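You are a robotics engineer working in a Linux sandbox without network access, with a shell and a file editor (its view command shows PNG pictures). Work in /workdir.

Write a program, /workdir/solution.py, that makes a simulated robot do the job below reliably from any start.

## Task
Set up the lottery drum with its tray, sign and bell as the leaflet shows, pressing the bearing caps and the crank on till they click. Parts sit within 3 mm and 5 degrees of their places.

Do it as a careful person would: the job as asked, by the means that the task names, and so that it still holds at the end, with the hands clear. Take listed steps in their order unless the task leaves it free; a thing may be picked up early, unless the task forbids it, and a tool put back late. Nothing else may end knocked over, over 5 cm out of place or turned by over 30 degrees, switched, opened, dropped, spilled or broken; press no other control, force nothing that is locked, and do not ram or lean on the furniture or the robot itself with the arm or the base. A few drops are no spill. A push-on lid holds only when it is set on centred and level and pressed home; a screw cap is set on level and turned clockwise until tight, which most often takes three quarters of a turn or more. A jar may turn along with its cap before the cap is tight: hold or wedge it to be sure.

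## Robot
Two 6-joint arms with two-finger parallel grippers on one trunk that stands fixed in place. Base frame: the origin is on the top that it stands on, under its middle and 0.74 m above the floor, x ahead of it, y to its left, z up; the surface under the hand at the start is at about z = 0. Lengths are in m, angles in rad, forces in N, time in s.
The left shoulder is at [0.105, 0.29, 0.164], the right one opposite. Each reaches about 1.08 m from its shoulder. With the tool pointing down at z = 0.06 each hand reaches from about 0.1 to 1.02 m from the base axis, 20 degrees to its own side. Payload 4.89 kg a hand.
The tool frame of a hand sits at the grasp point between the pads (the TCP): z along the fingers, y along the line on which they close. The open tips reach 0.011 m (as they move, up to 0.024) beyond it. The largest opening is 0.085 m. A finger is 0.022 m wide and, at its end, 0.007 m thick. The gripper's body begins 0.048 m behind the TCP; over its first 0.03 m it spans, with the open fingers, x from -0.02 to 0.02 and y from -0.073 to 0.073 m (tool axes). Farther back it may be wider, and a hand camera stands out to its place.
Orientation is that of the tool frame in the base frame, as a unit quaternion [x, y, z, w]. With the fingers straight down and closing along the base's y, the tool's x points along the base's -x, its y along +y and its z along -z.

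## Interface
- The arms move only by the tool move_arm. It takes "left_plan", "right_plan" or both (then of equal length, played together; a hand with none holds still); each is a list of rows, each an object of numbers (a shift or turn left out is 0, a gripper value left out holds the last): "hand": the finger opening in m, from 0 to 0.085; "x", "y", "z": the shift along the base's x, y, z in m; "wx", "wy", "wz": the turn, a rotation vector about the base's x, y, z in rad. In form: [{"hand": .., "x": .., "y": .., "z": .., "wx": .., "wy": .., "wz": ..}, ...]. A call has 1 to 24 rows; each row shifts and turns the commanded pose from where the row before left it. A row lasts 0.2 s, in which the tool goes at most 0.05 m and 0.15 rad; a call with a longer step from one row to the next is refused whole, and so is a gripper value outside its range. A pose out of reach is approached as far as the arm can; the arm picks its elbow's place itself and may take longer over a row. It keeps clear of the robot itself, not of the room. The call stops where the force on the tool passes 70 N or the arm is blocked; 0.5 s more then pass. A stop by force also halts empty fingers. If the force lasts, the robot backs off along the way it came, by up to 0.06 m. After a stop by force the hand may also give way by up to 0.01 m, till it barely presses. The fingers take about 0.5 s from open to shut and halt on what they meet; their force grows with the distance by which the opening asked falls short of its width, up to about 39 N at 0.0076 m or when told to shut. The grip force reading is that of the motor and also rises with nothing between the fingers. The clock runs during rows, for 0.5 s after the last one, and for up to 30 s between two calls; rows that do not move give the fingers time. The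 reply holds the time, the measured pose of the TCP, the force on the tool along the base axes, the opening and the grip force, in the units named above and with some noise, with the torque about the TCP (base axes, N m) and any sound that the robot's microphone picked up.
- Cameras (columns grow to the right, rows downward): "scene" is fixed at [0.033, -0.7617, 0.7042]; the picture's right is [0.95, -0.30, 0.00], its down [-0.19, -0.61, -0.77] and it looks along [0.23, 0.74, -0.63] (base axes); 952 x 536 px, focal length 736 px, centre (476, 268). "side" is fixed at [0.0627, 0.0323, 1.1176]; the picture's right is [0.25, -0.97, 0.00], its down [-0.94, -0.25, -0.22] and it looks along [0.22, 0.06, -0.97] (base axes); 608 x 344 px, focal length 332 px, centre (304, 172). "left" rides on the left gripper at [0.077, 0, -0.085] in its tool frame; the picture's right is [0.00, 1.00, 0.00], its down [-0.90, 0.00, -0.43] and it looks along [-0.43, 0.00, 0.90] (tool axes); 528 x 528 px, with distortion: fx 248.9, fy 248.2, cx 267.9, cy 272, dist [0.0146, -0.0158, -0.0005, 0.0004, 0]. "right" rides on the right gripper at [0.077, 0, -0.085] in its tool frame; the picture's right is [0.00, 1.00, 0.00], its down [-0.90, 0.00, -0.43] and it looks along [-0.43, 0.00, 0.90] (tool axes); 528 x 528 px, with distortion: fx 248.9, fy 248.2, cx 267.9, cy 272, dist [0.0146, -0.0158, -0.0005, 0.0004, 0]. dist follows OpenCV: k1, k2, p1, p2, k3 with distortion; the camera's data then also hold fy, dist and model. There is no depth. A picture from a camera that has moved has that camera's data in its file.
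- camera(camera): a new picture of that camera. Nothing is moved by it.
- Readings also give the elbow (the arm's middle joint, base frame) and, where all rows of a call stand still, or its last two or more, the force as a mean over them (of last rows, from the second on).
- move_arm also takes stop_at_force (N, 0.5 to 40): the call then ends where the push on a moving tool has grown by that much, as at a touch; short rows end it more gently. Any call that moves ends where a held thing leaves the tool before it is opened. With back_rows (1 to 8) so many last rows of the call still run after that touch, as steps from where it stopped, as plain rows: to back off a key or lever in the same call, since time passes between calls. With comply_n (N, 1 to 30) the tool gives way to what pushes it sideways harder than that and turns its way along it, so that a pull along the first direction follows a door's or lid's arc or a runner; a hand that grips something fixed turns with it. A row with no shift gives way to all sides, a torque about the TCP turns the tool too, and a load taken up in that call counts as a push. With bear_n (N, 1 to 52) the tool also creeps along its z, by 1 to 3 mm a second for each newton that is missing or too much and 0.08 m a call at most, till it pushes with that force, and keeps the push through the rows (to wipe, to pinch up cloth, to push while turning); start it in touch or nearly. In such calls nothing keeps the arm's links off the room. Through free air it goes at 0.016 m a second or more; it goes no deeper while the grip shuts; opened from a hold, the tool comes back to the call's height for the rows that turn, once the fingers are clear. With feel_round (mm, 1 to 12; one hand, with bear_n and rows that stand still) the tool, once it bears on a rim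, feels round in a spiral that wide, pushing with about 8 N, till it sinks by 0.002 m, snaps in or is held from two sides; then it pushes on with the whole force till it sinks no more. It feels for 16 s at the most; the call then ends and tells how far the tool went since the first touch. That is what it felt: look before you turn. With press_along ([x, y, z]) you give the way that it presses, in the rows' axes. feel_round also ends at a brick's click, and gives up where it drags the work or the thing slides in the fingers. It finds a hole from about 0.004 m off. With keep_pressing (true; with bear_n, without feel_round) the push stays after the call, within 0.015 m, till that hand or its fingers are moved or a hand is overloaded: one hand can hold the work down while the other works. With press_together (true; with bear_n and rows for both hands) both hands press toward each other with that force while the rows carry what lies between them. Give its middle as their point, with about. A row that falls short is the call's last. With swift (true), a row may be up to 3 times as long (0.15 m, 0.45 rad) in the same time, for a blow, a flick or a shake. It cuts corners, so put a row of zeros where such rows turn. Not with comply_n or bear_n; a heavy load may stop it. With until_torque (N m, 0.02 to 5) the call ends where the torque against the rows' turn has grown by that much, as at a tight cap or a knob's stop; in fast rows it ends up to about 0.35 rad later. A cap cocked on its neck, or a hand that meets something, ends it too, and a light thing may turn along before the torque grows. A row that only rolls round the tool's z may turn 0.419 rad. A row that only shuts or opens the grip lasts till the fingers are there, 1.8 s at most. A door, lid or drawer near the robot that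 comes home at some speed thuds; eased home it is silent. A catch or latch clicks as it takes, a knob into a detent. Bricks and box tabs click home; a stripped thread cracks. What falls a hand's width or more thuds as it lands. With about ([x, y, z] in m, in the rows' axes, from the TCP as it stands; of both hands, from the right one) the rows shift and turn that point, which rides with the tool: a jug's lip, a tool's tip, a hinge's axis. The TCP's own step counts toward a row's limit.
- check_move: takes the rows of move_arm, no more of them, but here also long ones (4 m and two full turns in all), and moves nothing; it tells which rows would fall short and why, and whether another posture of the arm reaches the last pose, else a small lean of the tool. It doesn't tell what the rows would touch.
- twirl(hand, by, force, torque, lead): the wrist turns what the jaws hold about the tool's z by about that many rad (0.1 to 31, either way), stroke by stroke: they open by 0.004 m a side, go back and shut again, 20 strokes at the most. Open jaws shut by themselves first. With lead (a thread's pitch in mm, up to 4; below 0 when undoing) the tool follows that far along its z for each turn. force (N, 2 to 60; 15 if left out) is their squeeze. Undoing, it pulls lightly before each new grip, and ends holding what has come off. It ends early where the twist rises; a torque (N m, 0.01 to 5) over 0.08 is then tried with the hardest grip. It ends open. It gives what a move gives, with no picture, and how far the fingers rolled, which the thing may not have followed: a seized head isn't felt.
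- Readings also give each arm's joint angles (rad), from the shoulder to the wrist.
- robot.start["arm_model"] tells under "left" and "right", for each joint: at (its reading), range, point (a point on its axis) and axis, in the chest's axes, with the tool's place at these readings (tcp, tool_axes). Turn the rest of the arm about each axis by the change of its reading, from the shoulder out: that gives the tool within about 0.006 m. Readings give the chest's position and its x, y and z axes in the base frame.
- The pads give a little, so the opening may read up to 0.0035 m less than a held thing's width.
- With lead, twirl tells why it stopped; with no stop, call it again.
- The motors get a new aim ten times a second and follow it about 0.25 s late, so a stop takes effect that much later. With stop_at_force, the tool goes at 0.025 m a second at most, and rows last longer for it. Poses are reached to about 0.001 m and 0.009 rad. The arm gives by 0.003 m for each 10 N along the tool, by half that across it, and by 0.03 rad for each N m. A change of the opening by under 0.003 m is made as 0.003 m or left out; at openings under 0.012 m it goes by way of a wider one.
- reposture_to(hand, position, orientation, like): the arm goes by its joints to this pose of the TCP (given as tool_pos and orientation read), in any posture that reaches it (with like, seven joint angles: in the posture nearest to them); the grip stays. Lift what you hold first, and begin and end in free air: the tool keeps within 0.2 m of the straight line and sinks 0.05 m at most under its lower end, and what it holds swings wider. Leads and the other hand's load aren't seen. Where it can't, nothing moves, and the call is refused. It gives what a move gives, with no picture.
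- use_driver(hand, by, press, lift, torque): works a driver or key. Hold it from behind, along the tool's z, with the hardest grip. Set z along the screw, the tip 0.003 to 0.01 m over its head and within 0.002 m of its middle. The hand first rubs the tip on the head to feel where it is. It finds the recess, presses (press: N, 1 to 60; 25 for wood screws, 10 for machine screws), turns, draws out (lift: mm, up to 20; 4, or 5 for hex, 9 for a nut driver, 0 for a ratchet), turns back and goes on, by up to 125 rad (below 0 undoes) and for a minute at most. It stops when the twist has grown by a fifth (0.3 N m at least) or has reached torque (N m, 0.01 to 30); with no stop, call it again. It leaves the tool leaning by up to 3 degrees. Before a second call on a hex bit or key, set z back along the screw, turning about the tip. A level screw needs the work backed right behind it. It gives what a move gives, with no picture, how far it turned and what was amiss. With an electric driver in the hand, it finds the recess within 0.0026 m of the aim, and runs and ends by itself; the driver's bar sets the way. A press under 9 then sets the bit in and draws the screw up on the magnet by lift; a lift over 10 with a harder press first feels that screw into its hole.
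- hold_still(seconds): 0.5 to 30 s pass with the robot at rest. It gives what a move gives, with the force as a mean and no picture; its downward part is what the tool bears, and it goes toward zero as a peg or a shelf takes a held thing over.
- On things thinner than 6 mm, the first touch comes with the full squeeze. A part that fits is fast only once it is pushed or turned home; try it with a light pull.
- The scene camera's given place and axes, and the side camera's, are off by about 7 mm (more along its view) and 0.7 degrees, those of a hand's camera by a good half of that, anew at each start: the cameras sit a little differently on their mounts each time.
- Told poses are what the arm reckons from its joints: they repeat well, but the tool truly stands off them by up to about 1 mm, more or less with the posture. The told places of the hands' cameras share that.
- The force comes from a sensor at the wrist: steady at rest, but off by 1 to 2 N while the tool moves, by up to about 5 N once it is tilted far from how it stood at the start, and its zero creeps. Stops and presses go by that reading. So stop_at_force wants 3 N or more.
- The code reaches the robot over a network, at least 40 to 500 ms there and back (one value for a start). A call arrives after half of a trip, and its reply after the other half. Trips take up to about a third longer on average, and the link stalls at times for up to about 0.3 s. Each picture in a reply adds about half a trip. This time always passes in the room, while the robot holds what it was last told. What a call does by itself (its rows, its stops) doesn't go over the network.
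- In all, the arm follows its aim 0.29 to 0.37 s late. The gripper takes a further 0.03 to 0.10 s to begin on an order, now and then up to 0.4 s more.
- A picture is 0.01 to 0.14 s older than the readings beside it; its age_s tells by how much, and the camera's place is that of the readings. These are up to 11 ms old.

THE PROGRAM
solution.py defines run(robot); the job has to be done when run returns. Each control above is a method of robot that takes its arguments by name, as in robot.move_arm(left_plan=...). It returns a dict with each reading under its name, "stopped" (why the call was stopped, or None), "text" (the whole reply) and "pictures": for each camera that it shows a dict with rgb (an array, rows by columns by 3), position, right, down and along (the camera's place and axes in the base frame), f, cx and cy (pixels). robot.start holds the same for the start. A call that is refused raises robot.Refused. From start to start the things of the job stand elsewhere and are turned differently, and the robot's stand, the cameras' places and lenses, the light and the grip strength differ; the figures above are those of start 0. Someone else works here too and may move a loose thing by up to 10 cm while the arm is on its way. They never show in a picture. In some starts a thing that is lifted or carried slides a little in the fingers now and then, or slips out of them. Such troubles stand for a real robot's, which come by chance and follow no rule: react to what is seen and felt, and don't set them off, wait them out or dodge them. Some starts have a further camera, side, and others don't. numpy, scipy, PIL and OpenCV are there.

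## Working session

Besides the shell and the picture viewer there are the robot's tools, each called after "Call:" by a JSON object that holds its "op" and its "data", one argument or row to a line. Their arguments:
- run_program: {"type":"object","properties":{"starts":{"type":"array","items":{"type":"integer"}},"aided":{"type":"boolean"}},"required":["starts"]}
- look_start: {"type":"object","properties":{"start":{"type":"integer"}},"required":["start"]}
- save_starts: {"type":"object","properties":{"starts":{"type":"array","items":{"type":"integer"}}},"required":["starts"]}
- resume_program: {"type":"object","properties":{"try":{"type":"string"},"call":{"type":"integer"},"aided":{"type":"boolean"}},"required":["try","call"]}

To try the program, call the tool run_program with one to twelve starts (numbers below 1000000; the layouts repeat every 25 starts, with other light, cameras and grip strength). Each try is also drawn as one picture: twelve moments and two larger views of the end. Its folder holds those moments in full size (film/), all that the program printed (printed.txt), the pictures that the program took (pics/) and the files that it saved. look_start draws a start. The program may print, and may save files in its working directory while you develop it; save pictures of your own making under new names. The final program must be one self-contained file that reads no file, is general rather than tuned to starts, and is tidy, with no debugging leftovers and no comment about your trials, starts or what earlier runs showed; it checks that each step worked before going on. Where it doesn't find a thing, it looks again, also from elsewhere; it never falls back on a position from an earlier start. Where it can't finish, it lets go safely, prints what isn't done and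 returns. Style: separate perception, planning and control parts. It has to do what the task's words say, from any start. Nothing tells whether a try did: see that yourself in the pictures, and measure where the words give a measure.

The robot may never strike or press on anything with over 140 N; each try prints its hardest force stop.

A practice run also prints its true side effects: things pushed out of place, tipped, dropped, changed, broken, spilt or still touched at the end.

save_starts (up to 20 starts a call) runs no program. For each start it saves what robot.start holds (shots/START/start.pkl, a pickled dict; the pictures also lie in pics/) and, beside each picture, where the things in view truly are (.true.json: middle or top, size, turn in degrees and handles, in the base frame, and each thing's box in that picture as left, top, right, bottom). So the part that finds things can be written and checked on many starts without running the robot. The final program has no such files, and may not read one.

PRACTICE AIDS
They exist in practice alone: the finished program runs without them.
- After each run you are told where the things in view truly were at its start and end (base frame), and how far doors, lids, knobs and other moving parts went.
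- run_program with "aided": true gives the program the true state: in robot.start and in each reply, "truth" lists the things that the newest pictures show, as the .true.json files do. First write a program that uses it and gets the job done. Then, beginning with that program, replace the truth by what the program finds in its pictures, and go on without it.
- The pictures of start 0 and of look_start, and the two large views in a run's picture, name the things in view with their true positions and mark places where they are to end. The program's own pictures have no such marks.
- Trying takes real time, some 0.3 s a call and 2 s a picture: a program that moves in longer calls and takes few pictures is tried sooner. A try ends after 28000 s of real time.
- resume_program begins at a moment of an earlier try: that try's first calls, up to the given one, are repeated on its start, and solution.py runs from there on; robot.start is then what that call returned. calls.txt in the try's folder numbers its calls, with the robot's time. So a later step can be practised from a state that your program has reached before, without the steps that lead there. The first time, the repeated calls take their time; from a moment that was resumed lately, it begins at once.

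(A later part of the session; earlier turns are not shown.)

```bash
cd /workdir && cat exp/trace.py exp/drops.py; cat tmp/t52.py tmp/t70.py tmp/par.sh
```

```text
import pickle,time,traceback,os
np.set_printoptions(precision=2,suppress=True,linewidth=200)
NAMES={'lottery drum base':'base','drum post':'post','prize sign':'sign','post rack':'rack','ball tray':'tray','bearing cap':'cap','hand bell':'bell','lottery drum':'drum','drum crank':'crank','lottery drum leaflet':'leaflet'}
KNOWN={'text','pictures','truth','clock','chest position','chest axes'}|{h+'_'+k for h in HANDS for k in('tool_pos','orientation','wrist_force','moment','width','gripper_force','joint angles','elbow')}
def six(D): return np.r_[D[:3,3]*1000,Rotation.from_matrix(D[:3,:3]).as_rotvec()/DEG].round(1)
def brief(r):
    return ' | '.join((a+': '+str(b))[:260] for a,b in r.items() if a not in KNOWN and b and 'joints allow' not in a and 'mean force' not in a and not a.startswith('stopped in')).replace("the force on the tool changed by as much as was asked; the commanded pose now lies on the row's line, as far along as the tool got",'force')
class G: limit=2400; n=0; clock=0; last=[]; job=None; depth=0; pics=0; t0=time.process_time()
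def say(*a): print('%4d %4.0fs'%(G.n,G.clock)+' '*G.depth,*a)
class Spy:
    def __init__(s,robot): s.r=robot; s.start=robot.start; s.Refused=robot.Refused
    def __getattr__(s,k):
        f=getattr(s.r,k)
        def g(**kw):
            if G.clock>G.limit: raise RuntimeError('time limit')
            G.n+=1; r=f(**kw); G.clock=r.get('clock',G.clock)
            if k=='camera':
                G.pics+=1; G.last=[t for t in r.get('truth') or [] if isinstance(t,dict) and 'centre' in t]
            if k=='move_arm' and (r['stopped'] and not(kw.get('stop_at_force')==6 and 'as much as was asked' in r['stopped'] and len(kw.get('left_plan') or kw['right_plan'])>13) or r.get('heard') or 'bear_n' in kw):
                say('  >',{a:b for a,b in kw.items() if 'plan' not in a and a!='press_along'},brief(r),*[np.array(r[h+'_wrist_force']) for h in HANDS if h+'_plan' in kw])
            return r
        return g
def truth(*kinds):
    sc=G.job.scene; B=inverse(sc.poses['base'])
    for t in G.last:
        if NAMES.get(t['name']) in kinds: say('  truth',NAMES[t['name']],(place(B,t['centre'])*1000).round(1),'yaw',round(wrap(t['yaw']*DEG-heading(sc.poses['base']))/DEG,1),'tilt',t['tilt'],t['foot_top_z'])
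def arg(a):
    if isinstance(a,str): return a
    if isinstance(a,Carry): return '%s w%.0f/%.0f slant %.0f cost %.2f'%(a.hand,a.grasp.width*1e3,a.opening*1e3,slant(a.target@a.grasp.tool)/DEG,a.cost)
    if isinstance(a,np.ndarray): return str((a[:3,3] if a.ndim==2 else a).round(3))+(' %.0fdeg'%(heading(a)/DEG) if a.ndim==2 else '')
    if isinstance(a,(float,np.floating)): return '%.3f'%a
    return ''
def wrap_method(cls,name,before=True,after=None):
    f=getattr(cls,name)
    def g(s,*a,**k):
        if before: say(name,*filter(None,map(arg,a)))
        G.depth+=1
        try: r=f(s,*a,**k)
        except Trouble as e:
            say('! %s: %s'%(name,e)); raise
        finally: G.depth-=1
        if after: after(s,r,*a)
        return r
    setattr(cls,name,g)
def wrap_func(name,after):
    f=globals()[name]
    def g(*a,**k):
        t=time.process_time(); r=f(*a,**k); after(r,time.process_time()-t,*a); return r
    globals()[name]=g
_measure=Lookout.measure
def measure(s,name,views):
    old=s.scene.poses[name]; shape=kind_of(name).shape
    try: _measure(s,name,views)
    finally:
        say('  measured',name,six(inverse(old)@s.scene.poses[name]),np.round(likeness(shape,s.scene.poses[name],views,s.around(name)),2))
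        if name=='base': truth('base')
Lookout.measure=measure
wrap_method(Lookout,'find'); wrap_method(Lookout,'_closer',True,lambda s,r,*a: say('  closer %.2f'%r[0],arg(r[1])))
LOG={}
_view=Pilot.view
def view(s,hand,picture=None):
    v=_view(s,hand,picture); v.n=G.n
    LOG[G.n,hand]=dict(hand=hand,read={k:x for k,x in s.arms.reading.items() if k not in('pictures','truth','arm_model')},mount=s.mounts[hand].copy(),poses=dict(s.scene.poses),holders=dict(s.scene.holders),loads={h:l and (l.name,l.pose,l.gripped,tuple(l.grasp),l.target) for h,l in s.loads.items()},truth=G.last)
    return v
Pilot.view=view
wrap_method(Lookout,'_search',False,lambda s,r,name,views,area: say('  search',name,len(views),*['%.2f%s'%(a,arg(b)) for a,b in r[:4]]))
wrap_method(Lookout,'look_at',False,lambda s,r,p,*a: say('  looked at',p.round(2),'from',r.eye.round(2)))
wrap_method(Lookout,'_calibrate',False,lambda s,r,h: say('  mount',h,six(s.pilot.mounts[h])))
_shows=Lookout.shows
def shows(s,name,views):
    r=_shows(s,name,views)
    if r<0.55 or s.scene.holders[name]: say('  shows',name,round(r,2),round(likeness(kind_of(name).shape,s.scene.poses[name],views,s.around(name))[1],2))
    if s.scene.holders[name]: truth(name.split()[0])
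    return r
Lookout.shows=shows
wrap_method(Lookout,'drum_roll',False,lambda s,r,*a:(say('  drum roll',round(r/DEG,1)),truth('drum','crank')))
for m in 'pick set_down seat press_cap press_crank turn_drum'.split(): wrap_method(Fitter,m)
wrap_method(Pilot,'go_over',False); wrap_method(Pilot,'shun'); wrap_method(Pilot,'go_to_best',False)
_track=Fitter._track
def track(s,hand,views):
    t=time.process_time(); r=_track(s,hand,views); new=s.pilot.loads[hand]; T=s.arms.pose(hand)
    if new:
        c=place(T@new.pose,new.shape.centre)
        tr=[(((np.array(t['centre'])-c)*1000).round(1),t['tilt']) for t in G.last if NAMES.get(t['name'])==new.name.split()[0] and np.linalg.norm(c-t['centre'])<0.04]
        say('  slid',six(new.pose@inverse(new.gripped))[:3],'w %.1f'%(s.arms.opening(hand)*1e3),'truth-model',*tr,'%.1fs'%(time.process_time()-t))
    return r
Fitter._track=track
wrap_func('between_pads',lambda r,t,*a: say('  between fingers %.2f'%r))
def inseat(s,hand):
    l=s.pilot.loads[hand]; return (place(inverse(s.scene.poses['base'])@s.arms.pose(hand)@l.pose,(0,0,0))-STEPS[l.name].seat[:3,3])*1000
def _pecked(s,r,hand,rel,out):
    l=s.pilot.loads[hand]; say('  peck',((rel-STEPS[l.name].seat)[:2,3]*1000).round(1),'-> %.1f'%(r*1000),inseat(s,hand).round(1)[:2],'F',(s.arms.force(hand)@s.scene.poses['base'][:3,:3]).round(1))
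wrap_method(Fitter,'_peck',False,_pecked)
wrap_method(Fitter,'_slide_in',False)
wrap_method(Fitter,'_push_on',False,lambda s,r,*a: say('  home',r))
def _crept(s,r,hand,step,zero,stand):
    B=G.job.scene.poses['base'][:3,:3]
    say('  crept %.1f'%(step@B[:,0]*1000),inseat(G.job.fitter,hand).round(1),'F',((s.force(hand)-zero)@B).round(1),'helper',((s.pose(OTHER[hand])-stand)[:3,3]@B*1000).round(1),'w %.1f'%(s.opening(hand)*1e3))
wrap_method(Arms,'creep',False,_crept)
wrap_func('plan_carry',lambda r,t,*a: (r is None or t>3) and say('  plan_carry',r and arg(r),'%.1fs'%t))
wrap_func('plan_relay',lambda r,t,*a: say('  plan_relay',r and arg(r),'%.1fs'%t))
wrap_func('plan_stroke',lambda r,t,*a: say('  stroke',r and (r.hand,round(r.angle/DEG)),'%.1fs'%t))
wrap_func('search_roll',lambda r,t,*a: say('  roll score %.2f %.1fs'%(r[0],t)))
def save(tag):
    j=G.job; sc=j.scene
    say('== checkpoint',tag,'cpu %.0f'%(time.process_time()-G.t0),'pics',G.pics)
    pickle.dump(dict(n=G.n,scene=vars(sc),mounts=j.pilot.mounts,aim=j.arms.aim,clicked=j.clicked,loads={h:l and (l.name,l.pose,l.gripped,tuple(l.grasp),l.target) for h,l in j.pilot.loads.items()}),open('%04d.pkl'%G.n,'wb'))
_persist=Job.persist
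def persist(s,title,action):
    save('before '+title); return _persist(s,title,action)
Job.persist=persist
_init=Job.__init__
RESUME=None
def init(s,robot):
    _init(s,robot); G.job=s
    if RESUME:
        D=pickle.load(open(RESUME,'rb')); G.n=D['n']; vars(s.scene).update(D['scene']); s.pilot.mounts,s.arms.aim,s.clicked=D['mounts'],D['aim'],D['clicked']
        s.pilot.loads={h:l and Load(kind_of(l[0]).shape,l[1],l[2],l[0],Grasp(*l[3]),l[4]) for h,l in D['loads'].items()}; s.pilot.least_pans.clear()
        s.lookout.survey=lambda:None
Job.__init__=init
_run=run
def run(robot):
    try: _run(Spy(robot))
    except Exception: print(traceback.format_exc())
    pickle.dump(LOG,open('views.pkl','wb'))
    say('END cpu %.0f'%(time.process_time()-G.t0),'pics',G.pics)
# test harness: lets a part go somewhere on its route, to exercise the recovery
DROP={}   # name -> how many drops are left
class DG: rng=None
_follow=Arms.follow
def follow(s,hand,poses,rooms,opening=None):
    load=G.job.pilot.loads[hand]
    if load and DROP.get(load.name) and len(poses)>12 and traceback.extract_stack()[-4].name=='_approach':
        DROP[load.name]-=1; u=DG.rng.uniform(0.03,1.0); k=max(2,int(u*len(poses)))
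        play=s.play
        def last(plans,opening=None,**o):
            rows=plans[hand]
            if len(rows)>20: play({hand:rows[:-20]}); rows=rows[-20:]
            R=s._rows(hand,rows); R[max(len(R)-2,0)]['hand']=float(min(load.grasp.width+0.005,WIDEST)); s.reading=s.robot.move_arm(**{hand+'_plan':R+[{}]*3}); s.aim[hand]=rows[-1]
        s.play=last
        try: _follow(s,hand,poses[:k],rooms[:k])
        finally: del s.play
        say('INJECTED DROP',load.name,'at %.2f'%u,place(s.pose(hand)@load.pose,load.shape.centre).round(3))
        s.set_fingers(hand,0.0)
        raise Trouble('the hand lost its hold')
    return _follow(s,hand,poses,rooms,opening)
Arms.follow=follow
exec(open('/workdir/tmp/dry.py').read())
np.set_printoptions(precision=2,suppress=True,linewidth=200)
ATTEMPTS=2
_pr=plan_route
def plan_route(space,a,b,w,load=None,lowest=0):
    r=_pr(space,a,b,w,load,lowest)
    if r is None:
        print('NO ROUTE',space.hand,LOGS[-1:],'pans',np.array(space.pans),'w',round(w,3),'load',load and load.name,[f.name for f in traceback.extract_stack()[-6:-1]])
        for q in(a,b):
            p,h,room=_rise(space,q,w,load,lowest); print('   ',q,forward(space.hand,q)[0][0][:3,3],why(space,q,w,load),'rise to %.2f'%h[-1],why(space,p[-1],w,load))
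        print('    other',JOB.arms.joints(OTHER[space.hand]),JOB.arms.pose(OTHER[space.hand])[:3,3])
        G[0]+=1
        if G[0]>8: raise SystemExit
    return r
_cd=Pilot.come_down
def cd(s,hand,goal):
    try: _cd(s,hand,goal)
    except Trouble:
        q=reach_all(hand,between(s.arms.aim[hand],goal)); print('NO WAY DOWN',hand,s.arms.aim[hand][:3,3],goal[:3,3],q is not None and why(s.space(hand),q,s.arms.opening(hand),s.loads[hand])); raise
Pilot.come_down=cd
_f=Job.lay_ready
def fe(s,name,targets,lo):
    try: return _f(s,name,targets,lo)
    except Trouble as e:
        if 'no hand can take' in str(e):
            print('PICK',name,s.scene.poses[name][:3,3]); explain(s,name,s.scene.poses[name],3); print('SEAT',targets[0][:3,3]); explain(s,name,targets[0],3); raise SystemExit
        raise
Job.lay_ready=fe
G=[0]
for n in map(int,sys.argv[1:]):
    G[0]=0; print('==',n)
    try: dry(n)
    except SystemExit: pass
exec(open('/workdir/tmp/dry.py').read())
import io
np.set_printoptions(precision=2,suppress=True,linewidth=200)
ATTEMPTS=2
FALLEN=pickle.load(open('/workdir/tmp/fallen.pkl','rb'))
def setup(n,name):
    job=upto(n,name); sc=job.scene; _,_,rel,tilt=next(f for f in FALLEN if f[:2]==(n,name))
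    sc.add(name,sc.poses['base']@rel); job.clicked={'cap 1','cap 2'}-{name}
    job.arms.nudge({hand: (0.45 - job.arms.aim[hand][2, 3]) * Z for hand in HANDS}, 8)
    return job,tilt
if sys.argv[0].endswith('t70.py'):
  for a in sys.argv[1:]:
    n,_,only=a.partition(':'); n=int(n)
    for name in [f[1] for f in FALLEN if f[0]==n and f[1].replace(' ','').startswith(only)]:
        job,tilt=setup(n,name); sc=job.scene; sh=kind_of(name).shape; c=place(sc.poses[name],sh.centre)
        if room_among(place(sc.poses[name],sh.probes),sc.bodies(name,'rack')).min()<-6*MM: print(n,name,'collides'); continue
        t=time.time(); o=io.StringIO()
        with contextlib.redirect_stdout(o), contextlib.suppress(Trouble): job.persist(name,functools.partial(job.do_step,name))
        print(n,'%-6s'%name,'tilt %3.0f'%tilt,c,'OK  ' if job.done(name) else 'FAIL','%.0fs'%(time.time()-t),*[l.partition(':')[2] or l for l in LOGS],o.getvalue().replace('\n',' ')[:90],flush=True)
#!/bin/bash
# usage: par.sh script n...
s=$1; shift
printf '%s\n' "$@" | OMP_NUM_THREADS=1 xargs -P 2 -I{} sh -c "timeout 280 python $s {} > /workdir/tmp/par_{}.txt 2>&1 || echo {} TIMEOUT >> /workdir/tmp/par_{}.txt"
for n in "$@"; do cat /workdir/tmp/par_$n.txt; rm /workdir/tmp/par_$n.txt; done
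```

```bash
cd /workdir && cp -r src src_bak8 && sed -n 1,330p src/d_perception.py
```

```text
# =============================================================================
# Perception
# =============================================================================

# Ranges of redness, yellowness and log brightness, all relative to the table's top.
COLOURS = {
    "black": ((-0.18, 0.08), (-0.24, 0.09), (-9.0, -0.58)),
    "brown": ((0.09, 0.30), (0.02, 0.24), (-2.1, -0.4)),
    "wood": ((0.035, 0.15), (0.085, 0.33), (-1.35, 0.25)),
    "gold": ((0.03, 0.18), (0.20, 0.50), (-1.6, 0.25)),
    "red": ((0.21, 1.00), (-0.10, 0.14), (-2.0, 0.0)),
    "rack": ((0.005, 0.135), (0.01, 0.19), (-2.3, -0.7)),
    "card": ((0.02, 0.145), (0.02, 0.30), (-1.2, 0.15)),
    "handle": ((0.05, 0.30), (-0.02, 0.22), (-2.9, -0.8)),
}
SOFTNESS = (0.012, 0.012, 0.12)


def _tones(light):
    """Redness, yellowness and log brightness of each pixel, taking the bright grey in the picture as white."""
    samples = light[::4, ::4].reshape(-1, 3) + 1e-4
    logs = np.log(samples)
    casts, cast = logs[:, ::2] - logs[:, 1:2], np.zeros(2)
    bright = logs[:, 1] > np.percentile(logs[:, 1], 55)
    for radius in (0.6, 0.4, 0.2, 0.15):
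        offset = np.linalg.norm(casts - cast, axis=1)
        grey = bright & (offset <= max(radius, np.percentile(offset[bright], 3)))
        cast = np.median(casts[grey], axis=0)
    levels = (cv2.GaussianBlur(light, (0, 0), 0.6) / np.median(samples[grey], axis=0)) ** (1 / 2.2) + 0.04
    total = levels.sum(axis=2)
    return np.dstack([(levels[..., 0] - levels[..., 1]) / total, (levels[..., 1] - levels[..., 2]) / total, np.log(total / 3)])


class View:
    """One picture of a hand's camera, with what the robot itself hides in it."""

    def __init__(self, picture, tool, mount, bodies, balls):
        axes = Rotation.from_matrix(np.c_[picture["right"], picture["down"], picture["along"]]).as_matrix()
        self.told, self.tool, self.mount = frame(axes, picture["position"]), tool, mount
        self.focal = np.array([picture["f"], picture.get("fy", picture["f"])])
        self.middle = np.array([picture["cx"], picture["cy"]])
        self.lens = np.array(picture.get("dist", np.zeros(5)), float)
        self.light = (picture["rgb"].astype(np.float32) / 255) ** 2.2
        self.tones = _tones(self.light)
        self.size = np.array(self.light.shape[1::-1])
        self.bodies, self.balls = bodies, balls
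        self._maps, self._blocked = {}, None

    @property
    def pose(self):
        return self.told @ self.mount

    @property
    def eye(self):
        return self.pose[:3, 3]

    def project(self, points):
        """Pixels of points; those that the lens does not take in land far outside."""
        local = place(inverse(self.pose), points)
        flat = np.clip(local[..., :2] / np.maximum(local[..., 2:], 1e-4), -1.6, 1.6)
        x, y = flat[..., 0], flat[..., 1]
        k1, k2, p1, p2, _ = self.lens
        square = np.minimum(x * x + y * y, 2.4)
        bent = flat * (1 + square * (k1 + square * k2))[..., None]
        bent += np.stack([2 * p1 * x * y + p2 * (square + 2 * x * x), p1 * (square + 2 * y * y) + 2 * p2 * x * y], axis=-1)
        return bent * self.focal + self.middle

    def colour(self, name):
        """How well each pixel matches a colour, from 0 to 1."""
        if name not in self._maps:
            low, high = np.array(COLOURS[name], np.float32).T
            inside = np.minimum(self.tones - low, high - self.tones) / np.array(SOFTNESS, np.float32)
            self._maps[name] = np.clip(0.5 + 0.35 * inside.min(axis=2), 0, 1)
        return self._maps[name]

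    def read(self, image, pixels):
        column, row = np.moveaxis(np.clip(np.rint(pixels), 0, self.size - 1).astype(int), -1, 0)
        return image[row, column]

    def framed(self, pixels):
        return np.all((pixels > 4) & (pixels < self.size - 5), axis=-1)

    def behind_robot(self, points):
        """Which points have a part of the robot between them and the camera."""
        eye, sights = self.eye, points - self.eye
        hidden = np.zeros(len(points), bool)
        for shape, pose in self.bodies:
            into = inverse(pose)
            hidden |= shape.hides(place(into, points), place(into, eye))
        centres, radii = self.balls
        shares = np.clip(sights @ (centres - eye).T / (sights ** 2).sum(axis=1)[:, None], 0, 1)
        return hidden | (np.linalg.norm(eye + shares[..., None] * sights[:, None] - centres, axis=2) < radii).any(axis=1)

    def open(self, pixels):
        """Which pixels show the room, not the robot."""
        if self._blocked is None:
            grid = np.stack(np.meshgrid(*(np.arange(2, size, 6.0) for size in self.size)), axis=-1)
            rays = np.dstack([(grid - self.middle) / self.focal, np.ones(grid.shape[:2])]) @ self.pose[:3, :3].T
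            lengths = np.minimum(1.0, (self.eye[2] - 0.01) / np.maximum(-rays[..., 2:], 1e-6))
            hidden = self.behind_robot((self.eye + rays * lengths).reshape(-1, 3)).reshape(grid.shape[:2])
            blocked = cv2.resize(hidden.astype(np.uint8), tuple(self.size), interpolation=cv2.INTER_NEAREST)
            near = cv2.dilate(blocked, np.ones((29, 29), np.uint8)) & (self.colour("black") > 0.5)
            _, labels = cv2.connectedComponents(near | blocked)
            self._blocked = cv2.dilate(np.isin(labels, labels[blocked > 0]).astype(np.uint8), np.ones((7, 7), np.uint8)) > 0
        return self.framed(pixels) & ~self.read(self._blocked, pixels)


def _behind(view, points, others):
    """Which points have one of some things, given as shapes and poses, between them and the camera."""
    hidden = np.zeros(len(points), bool)
    for shape, pose in others:
        into = inverse(pose)
        hidden |= shape.hides(place(into, points), place(into, view.eye))
    return hidden


def _edges_in(view, shape, pose):
    """The shape's edge points that face the camera: their indices, pixels, outward directions, and which are outline."""
    sights = unit(place(inverse(pose), view.eye) - shape.edge_points)
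    front = [(normals * sights).sum(axis=1) > 0.0 for normals in shape.edge_faces]
    rim = front[0] != front[1]
    picked = np.flatnonzero(rim | (front[0] & ~shape.edge_rounded))
    local = shape.edge_points[picked]
    outward = shape.edge_faces[0][picked] + shape.edge_faces[1][picked]
    pixels, along, out = view.project(place(pose, local + MM * np.array([0 * local, shape.edge_ways[picked], outward])))
    across = unit(along - pixels)[:, ::-1] * (1, -1)
    across *= np.where((across * (out - pixels)).sum(axis=1) < 0, -1, 1)[:, None]
    return picked, pixels, across, rim[picked]


class Edges:
    """The edge points of a shape that a view shows, each with the steps in brightness found across it."""

    def __init__(self, view, shape, pose, others, reach, held=False):
        picked, pixels, across, rim = _edges_in(view, shape, pose)
        points = place(pose, shape.edge_points[picked])
        seen = view.framed(pixels) & ~shape.hides(shape.edge_points[picked], place(inverse(pose), view.eye))
        picked, pixels, across, rim, points = (a[seen] for a in (picked, pixels, across, rim, points))
        side = (across @ view.pose[:3, :2].T) * np.linalg.norm(points - view.eye, axis=1)[:, None] * 2.5 / view.focal[0]
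        beside = np.vstack([points - side, points + side])
        hidden = _behind(view, beside, others) | (view.behind_robot(beside) if held else ~view.open(view.project(beside)))
        seen = ~hidden.reshape(2, -1).any(axis=0)
        picked, pixels, across, rim = (a[seen] for a in (picked, pixels, across, rim))

        offsets = pixels[None] - pixels[:, None]
        apart = np.abs(np.einsum("ijk,ik->ij", offsets, across))
        aside = np.abs(np.einsum("ijk,ik->ij", offsets, across[:, ::-1] * (1, -1)))
        crowded = (apart > 0.7) & (apart < 3.0) & (aside < 4) & (np.abs(across @ across.T) > 0.93)
        kept = rim | ~(crowded & rim).any(axis=1)
        self.view, self.local, self.groups = view, shape.edge_points[picked[kept]], shape.edge_colours[picked[kept]]
        self.pixels, self.across, self.rim = pixels[kept], across[kept], rim[kept]
        self.weights = np.where(self.rim, 1.0, 0.6) * np.where((crowded & kept).any(axis=1)[kept], 0.3, 1.0)
        self.steps, self.strengths = self._scan(reach) if kept.any() else np.zeros((2, 0, 3))

    def _scan(self, reach):
        """The three strongest steps across each edge point: how far out they lie and how strong they are."""
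        places = np.arange(-reach - 1.5, reach + 1.6, 0.5)
        lines = self.pixels[:, None] + places[:, None] * self.across[:, None]
        profile = 0
        for aside in (-1.5, -0.5, 0.5, 1.5):
            spots = (lines + aside * (self.across[:, ::-1] * (1, -1))[:, None]).astype(np.float32)
            profile = profile + cv2.remap(self.view.light, spots[..., 0], spots[..., 1], cv2.INTER_CUBIC) / 4
        slope = np.linalg.norm(profile[:, 4:] - profile[:, :-4], axis=2)
        level = np.linalg.norm(profile[:, 4:] + profile[:, :-4], axis=2)[:, 1:-1] + 0.03
        before, here, after = slope[:, :-2], slope[:, 1:-1], slope[:, 2:]
        strength = np.where((here > before) & (here >= after), here / level, 0.0)
        spot = places[3:-3] + 0.25 * (before - after) / np.minimum(before - 2 * here + after, -1e-9)
        best = np.argsort(-strength, axis=1)[:, :3]
        return np.take_along_axis(spot, best, axis=1), np.take_along_axis(strength, best, axis=1)

    def match(self, pose, spread):
        """For the shape at a pose: how far each point is from its likeliest step, and how well that fits."""
        moved = ((self.view.project(place(pose, self.local)) - self.pixels) * self.across).sum(axis=1)
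        misses = self.steps - moved[:, None]
        fits = np.clip((self.strengths - 0.03) / 0.17, 0, 1) / (1 + (misses / spread) ** 2) ** 2
        best, rows = fits.argmax(axis=1), np.arange(len(fits))
        return misses[rows, best], fits[rows, best]

    def slopes(self, pose, axes):
        """How each point moves across its edge with a shift and turn in some axes."""
        points = place(pose, self.local)
        here = self.view.project(points)
        gradient = np.stack([((self.view.project(points + 1e-5 * way) - here) * self.across).sum(axis=1) / 1e-5
                             for way in axes[:3, :3].T], axis=1)
        return np.c_[gradient, np.cross(place(inverse(axes), points), gradient)]


# How far a pose may be off in a fit: its shift, then its turn.
FIXED = 1e-6
LYING = np.array([15 * MM, 15 * MM, FIXED, FIXED, FIXED, 12 * DEG])
SEATED = np.array([1.5 * MM] * 3 + [1.5 * DEG] * 3)
LEANING = np.array([6 * MM] * 3 + [8 * DEG] * 3)
IN_PADS = np.array([2 * MM, FIXED, 5 * MM, FIXED, 3 * DEG, FIXED])
MOUNT_SPREAD = np.array([4 * MM] * 3 + [0.5 * DEG] * 3)


def fit(shape, pose, views, others=(), spread=LYING, axes=None, reaches=(7, 4, 2.5), held=False, calibrate=False):
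    """Moves a shape's pose, within the spread of a shift and turn in some axes, until its edges lie on the pictures'.

    With calibrate, the mount of the views' camera is corrected as well.
    """
    axes = shift(*place(pose, shape.centre)) if axes is None else axes
    count = 12 if calibrate else 6
    prior = np.diag(1 / np.r_[spread, MOUNT_SPREAD][:count] ** 2)
    state, start = np.zeros(count), pose
    for reach in reaches:
        sets = [edges for view in views for edges in [Edges(view, shape, pose, others, reach, held)] if len(edges.local) > 3]
        for width in np.array([0.6, 0.45, 0.35, 0.3]) * reach:
            matrix, vector = prior.copy(), -prior @ state
            for edges in sets:
                misses, fits = edges.match(pose, width)
                slopes = edges.slopes(pose, axes)
                if calibrate:
                    slopes = np.c_[slopes, -edges.slopes(pose, edges.view.pose)]
                weights = fits * edges.weights * min(1.0, 60 / len(fits)) / (0.5 * width) ** 2
                matrix += slopes.T @ (slopes * weights[:, None])
                vector += slopes.T @ (misses * weights)
            step = np.linalg.solve(matrix, vector)
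            state += step
            pose = axes @ twist(state[:6]) @ inverse(axes) @ start
            if calibrate:
                views[0].mount[:] = views[0].mount @ twist(step[6:])
    return pose


def _mean_of_groups(values, groups):
    """A mean in which each group of points counts about the same, and how much there was to go by."""
    parts = [(values[groups == name].mean(), min((groups == name).sum() / 12, 1.0)) for name in set(groups)]
    weight = sum(share for _, share in parts)
    return sum(value * share for value, share in parts) / max(weight, 1e-9), weight


def likeness(shape, pose, views, others=(), held=False):
    """How well pictures show a shape at a pose, from 0 to 1, and the largest share of it that one of them takes in."""
    scores, weights, largest = [], [], 0.0
    for view in views:
        eye = place(inverse(pose), view.eye)
        facing = (shape.skin_normals * unit(eye - shape.skin)).sum(axis=1) > 0.25
        facing &= np.isin(shape.skin_colours, list(COLOURS))
        facing[facing] = ~shape.hides(shape.skin[facing] + 0.1 * MM * shape.skin_normals[facing], eye)
        points, names = place(pose, shape.skin[facing]), shape.skin_colours[facing]
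        pixels = view.project(points)
        seen = (view.framed(pixels) & ~view.behind_robot(points)) if held else view.open(pixels)
        seen[seen] = ~_behind(view, points[seen], others)
        edges = Edges(view, shape, pose, others, 2.5, held) if seen.sum() > 4 else None
        if edges is None or len(edges.local) < 5:
            continue
        matches = np.zeros(len(points))
        for name in set(names):
            matches[names == name] = view.read(view.colour(name), pixels[names == name])
        colour, _ = _mean_of_groups(matches[seen], names[seen])
        counted = edges.rim | (edges.groups == "")
        support, _ = _mean_of_groups(edges.match(pose, 2.0)[1][counted], edges.groups[counted])
        scores.append(np.sqrt((0.1 + 0.9 * colour) * support ** 1.5))
        weights.append(seen.mean() ** 2 / np.linalg.norm(eye - shape.centre))
        largest = max(largest, seen.mean())
    return (np.average(scores, weights=weights) if scores else 0.0), largest


def judged(shape, pose, views, others, spread):
    """Fits a pose that is nearly right.  Gives its likeness and the fitted pose."""
    pose = fit(shape, pose, views, others, spread, reaches=(4, 2.5) if spread is SEATED else (5, 4, 2.5))
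    return likeness(shape, pose, views, others)[0], pose


# A patch of the table: the pose of its middle, and how far it reaches along that pose's x and y.
Area = namedtuple("Area", "middle reach")


def grid_of(area, step):
    xs, ys = (np.arange(-reach, reach + step / 2, step) for reach in area.reach)
    return place(area.middle, xs[:, None, None] * X + ys[:, None] * Y)


def _colourful(shape, height, views, grid, step, others, count):
    """The points of a grid at which the pictures show most of a shape's colours."""
    points, total, weight = grid.reshape(-1, 3) + height * Z, 0.0, 0.15
    for view in views:
        pixels = view.project(points)
        found = np.max([view.read(view.colour(name), pixels) for name in set(shape.skin_colours) & set(COLOURS)], axis=0)
        seen = view.open(pixels)
        seen[seen & (found > 0.1)] = ~_behind(view, points[seen & (found > 0.1)], others)
        total, weight = total + found * seen, weight + seen
    evidence, size = (total / weight).reshape(grid.shape[:2]), 0.45 * shape.radius / step
    evidence = cv2.GaussianBlur(evidence, (0, 0), size) - 0.7 * cv2.GaussianBlur(evidence, (0, 0), 3 * size)
    peaks = (evidence == cv2.dilate(evidence, np.ones((5, 5)))) & (evidence > 0.03)
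    return grid[peaks][np.argsort(-evidence[peaks])[:count]]


def _contrasts(shape, pose, views, shifts):
    """For a pose under each of some shifts: how much more the shape's colours lie within its outline than around it."""
    total, weight = np.zeros(len(shifts)), 0.25
    for view in views:
        facing = (shape.skin_normals * unit(place(inverse(pose), view.eye) - shape.skin)).sum(axis=1) > 0.3
        facing = np.flatnonzero(facing & np.isin(shape.skin_colours, list(COLOURS)))
        facing = facing[::max(1, len(facing) // 120)]
        picked, _, across, rim = _edges_in(view, shape, pose)
        rim = np.flatnonzero(rim & np.isin(shape.edge_colours[picked], list(COLOURS)))
        rim = rim[::max(1, len(rim) // 60)]
        margin = np.clip(0.12 * shape.radius * view.focal[0] / np.linalg.norm(place(pose, shape.centre) - view.eye), 2.5, 9)
        means = []
        for points, out, names in ((shape.skin[facing], 0.0, shape.skin_colours[facing]),
                                   (shape.edge_points[picked[rim]], margin * across[rim], shape.edge_colours[picked[rim]])):
            spots, found, counted = view.project(place(pose, points) + shifts[:, None]) + out, 0.0, 1e-6
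            seen = view.open(spots)
            for name in set(names):
                own = names == name
                share = 1 / np.sqrt(own.sum())
                found = found + share * (view.read(view.colour(name), spots[:, own]) * seen[:, own]).sum(axis=1)
                counted = counted + share * seen[:, own].sum(axis=1)
            means.append((found / counted, seen.mean(axis=1) if len(names) else 0.0))
        total += (means[0][0] - 0.8 * means[1][0]) * means[0][1] ** 2
        weight += means[0][1] ** 2
    return total / weight


def _best_views(views, shape, point, count):
    """The views that take in most of a shape at a point, from nearest."""
    around = point + 0.6 * shape.radius * np.vstack([np.zeros(3), X, -X, Y, -Y])
    worth = [view.open(view.project(around)).mean() ** 3 / np.linalg.norm(view.eye - point) for view in views]
    return [views[k] for k in np.argsort(worth)[::-1][:count] if worth[k] > 0.1]


def _scored(shape, pose, views, others):
    """Fits a rough pose in the views that show it best.  Gives its likeness and the fitted pose."""
    near = _best_views(views, shape, place(pose, shape.centre), 4)
    pixels = shape.radius * near[0].focal[0] / np.linalg.norm(near[0].eye - pose[:3, 3]) if near else 0
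    pose = fit(shape, pose, near, others, reaches=(np.clip(0.2 * pixels, 5, 10), 4, 2.5))
    return likeness(shape, pose, near, others)[0], pose
```

```bash
cd /workdir && sed -n 330,575p src/d_perception.py
```

```text
    return likeness(shape, pose, near, others)[0], pose


def polish(shape, pose, views, others):
    """Fits a pose and poses around it, the half-turned one too, for as long as that improves the likeness."""
    best, step = _scored(shape, pose, views, others), max(4 * MM, shape.radius / 11)
    for _ in range(4):
        score, pose = best
        changes = [shift(*step * way) for way in (X, -X, Y, -Y)] + [turn(np.pi * Z, pose[:3, 3])]
        changes += [turn(angle * DEG * Z, place(pose, shape.centre)) for angle in (-9, 9)]
        best = max([best] + [_scored(shape, change @ pose, views, others) for change in changes], key=first)
        if best[0] < score + 0.02:
            break
    return best


def _refined(shape, guesses, views, others, count):
    """Fits the most promising of some guessed poses.  Gives them best first, each with its likeness."""
    guesses, tried, found = sorted(guesses, key=first, reverse=True), [], []

    def beside(one, other):
        return np.linalg.norm(place(one, shape.centre) - place(other, shape.centre)) < shape.radius

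    for contrast, pose in guesses:
        if contrast < max(0.12, 0.4 * guesses[0][0]) or len(tried) >= count:
            break
        close = [old for old in tried if beside(old, pose)]
        if len(close) < max(4, count // 3) and not any(gap(old, pose)[1] < 25 * DEG for old in close):
            tried.append(pose)
            found.append(_scored(shape, pose, views, others))
    found.sort(key=first, reverse=True)
    for index, (score, pose) in enumerate(found):
        if index == 0 or (score > 0.6 * found[0][0] and sum(beside(pose, other) for _, other in found[:index]) < 2):
            found[index] = max(found[index], polish(shape, pose, views, others), key=first)
    return sorted(found, key=first, reverse=True)


def headings(rests, twins, step=15 * DEG):
    """The poses that look different among some rests, each turned about the vertical step by step."""
    poses, covered = [], np.zeros((0, 9))
    for rest, angle in itertools.product(rests, np.arange(0, 2 * np.pi - step / 2, step)):
        pose = turn(angle * Z) @ rest
        if not np.any(covered @ pose[:3, :3].ravel() > 1 + 2 * np.cos(0.8 * step)):
            poses.append(pose)
            covered = np.vstack([covered] + [(pose @ twin)[:3, :3].ravel() for twin in twins])
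    return poses


def search(shape, rests, views, area, others=(), floor=lambda points: 0 * points[..., 0], seeds=8):
    """Likely poses of a shape that lies in an area in one of some rests, best first, each with its likeness."""
    step, middle = max(6 * MM, shape.radius / 6), place(rests[0], shape.centre)
    grid = grid_of(area, step)
    grid[..., 2] = floor(grid)
    shifts = max(3 * MM, shape.radius / 9) * np.array([(i, j, 0) for i in range(-4, 5) for j in range(-4, 5)])
    guesses = []
    for seed in _colourful(shape, middle[2], views, grid, step, others, seeds):
        near = _best_views(views, shape, seed + middle, 3)
        for rest in rests if near else []:
            contrasts = _contrasts(shape, shift(*seed) @ rest, near, shifts)
            guesses.append((contrasts.max(), shift(*seed + shifts[contrasts.argmax()]) @ rest))
    return _refined(shape, guesses, views, others, seeds + 2 + min(len(rests) // 8, 8))


def _evidence(view, colours, others):
    """For each of some colours, how much each pixel speaks for or against it; those of known look-alikes say nothing."""
    mask = view.open(np.dstack(np.meshgrid(*map(np.arange, view.size)))).astype(np.uint8)
    for corners in [place(pose, solid.corners) for shape, pose in others for solid in shape.solids
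                    if solid.colour in colours | {"wood", "card"}]:
        cv2.fillConvexPoly(mask, cv2.convexHull(np.rint(view.project(corners)).astype(np.int32)), 0)
    return {name: (view.colour(name) - 0.35) * cv2.erode(mask, np.ones((3, 3))) for name in colours}


def search_tumbled(shape, views, point, others):
    """Likely poses of a shape that lies any way round near a point, each with its likeness.

    A shrinking flock of poses is jostled to where it covers most of the shape's colours, and then fitted to the edges.
    """
    random, picked = np.random.default_rng(0), np.flatnonzero(np.isin(shape.skin_colours, list(COLOURS)))
    picked, middle = picked[::max(1, len(picked) // 200)], shape.skin.mean(axis=0)
    names = shape.skin_colours[picked]
    maps = [_evidence(view, set(names), others) for view in views]

    def cover(rotations, centres):
        points = (shape.skin[picked] - middle) @ rotations.transpose(0, 2, 1) + centres[:, None]
        normals, total = shape.skin_normals[picked] @ rotations.transpose(0, 2, 1), 0.0
        for view, evidence in zip(views, maps):
            pixels, facing = view.project(points), np.maximum((normals * unit(view.eye - points)).sum(axis=2), 0)
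            for name, image in evidence.items():
                total = total + (view.read(image, pixels[:, names == name]) * facing[:, names == name]).sum(axis=1)
        return total / len(picked) + 10 * np.minimum(points[..., 2].min(axis=1), 0)

    cloud = point + random.uniform(-1, 1, (40000, 3)) * (shape.radius + 0.025)
    cloud = cloud[cloud[:, 2] > 0]
    filled = sum(view.read(np.max(list(evidence.values()), axis=0), view.project(cloud)) for view, evidence in zip(views, maps))
    centres = cloud[np.argsort(-filled)[:400]]
    rotations, centres = Rotation.random(400, random_state=0).as_matrix(), 0.3 * centres + 0.7 * np.median(centres, axis=0)
    scores = cover(rotations, centres)
    for count, step in zip(np.geomspace(400, 16, 40).astype(int), np.geomspace(0.25, 0.02, 40)):
        kept = []
        for k in np.argsort(-scores):
            if len(kept) < count and not np.any((rotations[kept] * rotations[k]).sum(axis=(1, 2)) > 1 + 2 * np.cos(15 * DEG)):
                kept.append(k)
        parents, jolts = np.resize(kept, 800), random.normal(size=(2, 800, 3)) * step * random.uniform(size=(2, 800, 1))
        jolts[:, :len(kept)] = 0
        rotations, centres = Rotation.from_rotvec(jolts[0]).as_matrix() @ rotations[parents], centres[parents] + jolts[1] * shape.radius
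        scores = cover(rotations, centres)
        best = [max(np.flatnonzero(parents == k), key=scores.__getitem__) for k in kept]
        rotations, centres, scores = rotations[best], centres[best], scores[best]

    found = [judged(shape, frame(*guess) @ shift(*-middle), views, others, LEANING) for guess in zip(rotations, centres)]
    flips = [turn(half * np.pi * Y, middle) @ turn(k * 45 * DEG * X, middle) for half in (0, 1) for k in range(8)]
    found += [judged(shape, max(found, key=first)[1] @ flip, views, others, LEANING) for flip in flips]
    return [(score, pose) for score, pose in found if place(pose, shape.corners)[:, 2].min() > -5 * MM]


def unevenness(patch, pose, views):
    """How much the brightness varies over a flat patch of a shape, in each of the views that shows it squarely."""
    found = []
    for view in views:
        if np.max(patch.normals @ unit(place(inverse(pose), view.eye) - patch.points.mean(axis=0))) > 0.55:
            pixels = view.project(place(pose, patch.points))
            levels = view.read(cv2.GaussianBlur(view.tones[..., 2], (0, 0), 0.8), pixels)
            slope = np.c_[pixels, np.ones(len(pixels))]
            found.append(np.std(levels - slope @ np.linalg.lstsq(slope, levels, rcond=None)[0]))
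    return found


def search_leaflet(views):
    """The likeliest pose of the leaflet, which stands beyond the kit and faces the robot, with its likeness."""
    middle = shift(0.6, 0.05)
    shifts, guesses = grid_of(Area(np.eye(4), (0.14, 0.36)), 8 * MM).reshape(-1, 3), []
    for angle in np.arange(-20, 21, 4) * DEG:
        contrasts = _contrasts(LEAFLET, middle @ turn(angle * Z), views, shifts)
        guesses.append((contrasts.max(), shift(*shifts[contrasts.argmax()]) @ middle @ turn(angle * Z)))
    return (_refined(LEAFLET, guesses, views, (), 1) or [(0.0, None)])[0]


def walls_around(leaflet, views):
    """The planes of the wall behind the leaflet and of the one at the table's left edge, where a dark gap shows it."""
    along, out = np.arange(-0.55, 0.05, 0.015), np.arange(0.45, 0.9, 0.003)
    best, left = 0.1, leaflet @ shift(y=0.52)
    for angle in np.arange(-2, 2.1, 0.5) * DEG:
        axes = leaflet @ turn(angle * Z)
        points = place(axes, along[:, None, None] * X + out[:, None] * Y)
        total, count = 0.0, 0.0
        for view in views:
            pixels = view.project(points)
            level, seen = view.read(view.tones[..., 2], pixels), view.open(pixels)
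            seen = seen[:, :-4] & seen[:, 4:]
            total = total + (np.clip(level[:, :-4] - level[:, 4:], -0.1, 0.4) * seen).sum(axis=0)
            count = count + seen.sum(axis=0)
        steps = total / np.maximum(count, len(along) / 2)
        if steps.max() > best:
            best, left = steps.max(), axes @ shift(y=out[steps.argmax() + 2])
    return [-inverse(leaflet @ shift(x=0.09))[0], -inverse(left)[1]]


def search_roll(shape, pose, views, others, span):
    """Turns a shape about its own x axis, by at most a span, to where the pictures show it best."""
    spread = np.array([0.7 * MM, 0.5 * MM, 0.3 * MM, 8 * DEG, 0.2 * DEG, 0.3 * DEG])
    found = []
    for angle in np.linspace(-span, span, 1 + 2 * int(span / (9 * DEG))):
        rolled = fit(shape, pose @ turn(angle * X), views, others, spread, axes=pose)
        found.append((likeness(shape, rolled, views, others)[0], rolled))
    return max(found, key=first)


def between_pads(shape, pose, view):
    """How well a view shows a shape at about a pose between the fingers of its own hand."""
    return likeness(shape, fit(shape, pose, [view], spread=IN_PADS, axes=view.tool, held=True), [view], held=True)[0]


def slid_in_hand(shape, gripped, views):
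    """A held shape's pose in the tool's frame, given where it was gripped and that it may since have slid down."""
    down, slides = unit(-views[-1].tool[2, :3] * (1, 0, 1)), np.arange(-3, 22, 0.5) * MM
    scores = np.zeros(len(slides))
    for view, (index, slide) in itertools.product(views, enumerate(slides)):
        pose = view.tool @ shift(*slide * down) @ gripped
        edges = Edges(view, shape, pose, (), 4.0, held=True)
        if len(edges.local) > 2:
            pixels_per_mm = edges.slopes(pose, view.tool)[:, :3] @ down * MM
            weights = np.minimum(pixels_per_mm ** 2, 1.0) * np.where(edges.rim, 1.0, 0.2)
            scores[index] += edges.match(pose, 2.5)[1] @ weights / (weights.sum() + 2)
    slide = slides[scores.argmax()]
    return shift(*slide * down) @ gripped if slide > 2.4 * MM else gripped


class Scene:
    """Where the things stand.  A part that sits on another moves with it."""

    def __init__(self):
        self.poses, self.holders, self.walls = {}, {}, []
        self.doubtful = set()

    def add(self, name, pose, holder=None):
        self.poses[name], self.holders[name] = pose, holder

    def remove(self, name):
        del self.poses[name], self.holders[name]

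    def group(self, name):
        return [name] + [part for other, holder in self.holders.items() if holder == name for part in self.group(other)]

    def move(self, name, pose):
        change = pose @ inverse(self.poses[name])
        for other in self.group(name):
            self.poses[other] = change @ self.poses[other]

    def whole(self, name):
        """The shape of a thing together with all that sits on it."""
        group, into = self.group(name), inverse(self.poses[name])
        return joined(*[(kind_of(part).shape, into @ self.poses[part]) for part in group]) if group[1:] else kind_of(name).shape

    def floor(self, points):
        """The height of what lies under some points: the table, the base or the rack."""
        height = 0 * points[..., 0]
        for name in {"base", "rack"} & set(self.poses):
            size = KINDS[name].shape.solids[0].corners.max(axis=0)
            height[np.all(np.abs(place(inverse(self.poses[name]), points)[..., :2]) < size[:2], axis=-1)] = size[2]
        return height

    def bodies(self, *left_out):
        return [(kind_of(name).shape, pose) for name, pose in self.poses.items() if name not in left_out]

    def seat(self, name):
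        return self.poses["base"] @ STEPS[name].seat

    def sits(self, name, pose):
        """Whether a part at a pose is down in its seat."""
        relative, axis = inverse(self.seat(name)) @ pose, 0 if name in ("drum", "crank") else 2
        return np.linalg.norm(relative[:3, 3]) < 3.5 * MM and relative[axis, axis] > np.cos(3.5 * DEG)

    def niches(self, name):
        """The free places in the rack and on the base into which a part may have fallen."""
        alike = [other for other in STEPS if kind_of(other) is kind_of(name)]
        poses = [self.seat(other) for other in alike] + [self.poses["rack"] @ RACK_PLACES[other] for other in alike if other in RACK_PLACES]
        return [pose for pose in poses if all(gap(pose, self.poses[other])[0] > 0.01 for other in set(alike) & set(self.poses) - {name})]

    def roll_of(self, name):
        """How far the drum or the crank is turned about the axle from where the leaflet shows it."""
        relative = inverse(self.seat(name)) @ self.poses[name]
        return np.arctan2(relative[2, 1], relative[1, 1])
```

```bash
cd /workdir && cat tmp/rdev.py && grep -n "drum roll\|roll score" runs/020_start5*/printed.txt | head -40; grep -n "drum" runs/021_start*/printed.txt | grep -i "INJECTED\|closer" | head -30
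```

```text
exec(open('/workdir/tmp/pdev.py').read())
for f in 'e_planning f_control g_lookout h_fitter i_job'.split(): exec(compile(open(f'/workdir/src/{f}.py').read(),f,'exec'))
import os
def rundir(r,s=None): return glob.glob('/workdir/runs/%03d_start%s'%(r,'*' if s is None else s))[0]
class Run:
    def __init__(s,r,st=None):
        s.d=rundir(r,st); s.L=pickle.load(open(s.d+'/views.pkl','rb')); s.files={}
        for h in HANDS:
            fs=sorted(glob.glob(s.d+'/pics/*_%s.json'%h),key=lambda f:int(os.path.basename(f).split('_')[0])); ks=[k for k in s.L if k[1]==h]
            if len(fs)!=len(ks): fs=fs[-len(ks):]
            s.files.update(zip(ks,fs))
    def key(s,n): return next(k for k in s.L if k[0]==n)
    def view(s,n,mount=None):
        k=s.key(n) if not isinstance(n,tuple) else n; l=s.L[k]; f=s.files[k]; j=json.load(open(f)); j['rgb']=cv2.imread(f[:-5]+'.png')[...,::-1].copy()
        v=mkview(dict(read=l['read'],hand=k[1],pic=j,tag=k),{k[1]:l['mount'] if mount is None else mount}); v.l=l
        v.scene=Scene(); v.scene.poses=dict(l['poses']); v.scene.holders=dict(l['holders'])
        return v
def six(D): return np.r_[D[:3,3]*1000,Rotation.from_matrix(D[:3,:3]).as_rotvec()/DEG].round(1)
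runs/020_start50/printed.txt:188: 625 1010s     roll score 0.63 0.5s
runs/020_start50/printed.txt:189: 625 1010s    drum roll -9.1
runs/020_start50/printed.txt:197: 644 1040s     roll score 0.75 0.5s
runs/020_start50/printed.txt:198: 644 1040s    drum roll -89.4
runs/020_start50/printed.txt:237: 715 1128s     roll score 0.68 1.0s
runs/020_start50/printed.txt:238: 715 1128s    drum roll -88.0
runs/020_start50/printed.txt:246: 737 1161s     roll score 0.64 1.0s
runs/020_start50/printed.txt:247: 737 1161s    drum roll -34.2
runs/020_start50/printed.txt:255: 755 1182s     roll score 0.61 1.0s
runs/020_start50/printed.txt:256: 755 1182s    drum roll -0.1
runs/020_start50/printed.txt:333: 990 1557s     roll score 0.68 0.5s
runs/020_start50/printed.txt:334: 990 1557s    drum roll -0.7
runs/020_start51/printed.txt:185: 617 1249s     roll score 0.85 0.3s
runs/020_start51/printed.txt:186: 617 1249s    drum roll 8.6
runs/020_start51/printed.txt:194: 638 1283s     roll score 0.84 0.3s
runs/020_start51/printed.txt:195: 638 1283s    drum roll -45.1
runs/020_start51/printed.txt:203: 657 1313s     roll score 0.77 0.3s
runs/020_start51/printed.txt:204: 657 1313s    drum roll -89.9
runs/020_start51/printed.txt:253: 748 1464s     roll score 0.73 0.9s
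runs/020_start51/printed.txt:254: 748 1464s    drum roll -79.4
runs/020_start51/printed.txt:262: 767 1497s     roll score 0.75 0.9s
runs/020_start51/printed.txt:263: 767 1497s    drum roll -0.9
runs/020_start51/printed.txt:340: 995 1944s     roll score 0.77 0.4s
runs/020_start51/printed.txt:341: 995 1944s    drum roll -8.5
runs/020_start51/printed.txt:349:1015 1977s     roll score 0.76 0.8s
runs/020_start51/printed.txt:350:1015 1977s    drum roll -8.2
runs/020_start51/printed.txt:358:1033 2005s     roll score 0.74 0.8s
runs/020_start51/printed.txt:359:1033 2005s    drum roll -0.3
runs/020_start52/printed.txt:674:1251 2621s     roll score 0.85 0.5s
runs/020_start52/printed.txt:675:1251 2621s    drum roll -9.0
runs/020_start52/printed.txt:683:1270 2648s     roll score 0.69 0.4s
runs/020_start52/printed.txt:684:1270 2648s    drum roll -89.9
runs/020_start52/printed.txt:722:1341 2760s     roll score 0.74 1.0s
runs/020_start52/printed.txt:723:1341 2760s    drum roll -79.6
runs/020_start52/printed.txt:736:1348 2769s     roll score 0.71 1.0s
runs/020_start52/printed.txt:737:1348 2769s    drum roll -79.3
runs/020_start52/printed.txt:745:1369 2808s     roll score 0.78 0.9s
runs/020_start52/printed.txt:746:1369 2808s    drum roll 0.8
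runs/020_start57/printed.txt:453: 943 2012s     roll score 0.69 0.4s
runs/020_start57/printed.txt:454: 943 2012s    drum roll -9.1
runs/021_start75/printed.txt:101: 271  419s  INJECTED DROP drum at 0.95 [ 0.45 -0.02  0.28]
runs/021_start76/printed.txt:90: 245  515s  INJECTED DROP drum at 0.57 [ 0.41 -0.18  0.28]
runs/021_start77/printed.txt:101: 300  573s  INJECTED DROP drum at 0.73 [ 0.42 -0.06  0.28]
runs/021_start78/printed.txt:85: 256  491s  INJECTED DROP drum at 0.91 [ 0.26 -0.11  0.28]
runs/021_start79/printed.txt:98: 279  602s  INJECTED DROP drum at 0.08 [ 0.44 -0.23  0.11]
runs/021_start80/printed.txt:102: 277  504s  INJECTED DROP drum at 0.43 [0.39 0.01 0.29]
runs/021_start81/printed.txt:106: 307  474s  INJECTED DROP drum at 0.17 [ 0.43 -0.29  0.15]
runs/021_start82/printed.txt:96: 261  414s  INJECTED DROP drum at 0.52 [ 0.37 -0.15  0.28]
runs/021_start83/printed.txt:99: 288  519s  INJECTED DROP drum at 0.50 [ 0.45 -0.14  0.28]
runs/021_start84/printed.txt:126: 327  532s  INJECTED DROP drum at 0.29 [ 0.39 -0.35  0.25]
runs/021_start85/printed.txt:105: 311  520s  INJECTED DROP drum at 0.99 [0.32 0.02 0.28]
runs/021_start86/printed.txt:120: 335  575s  INJECTED DROP drum at 0.08 [ 0.38 -0.22  0.12]
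```

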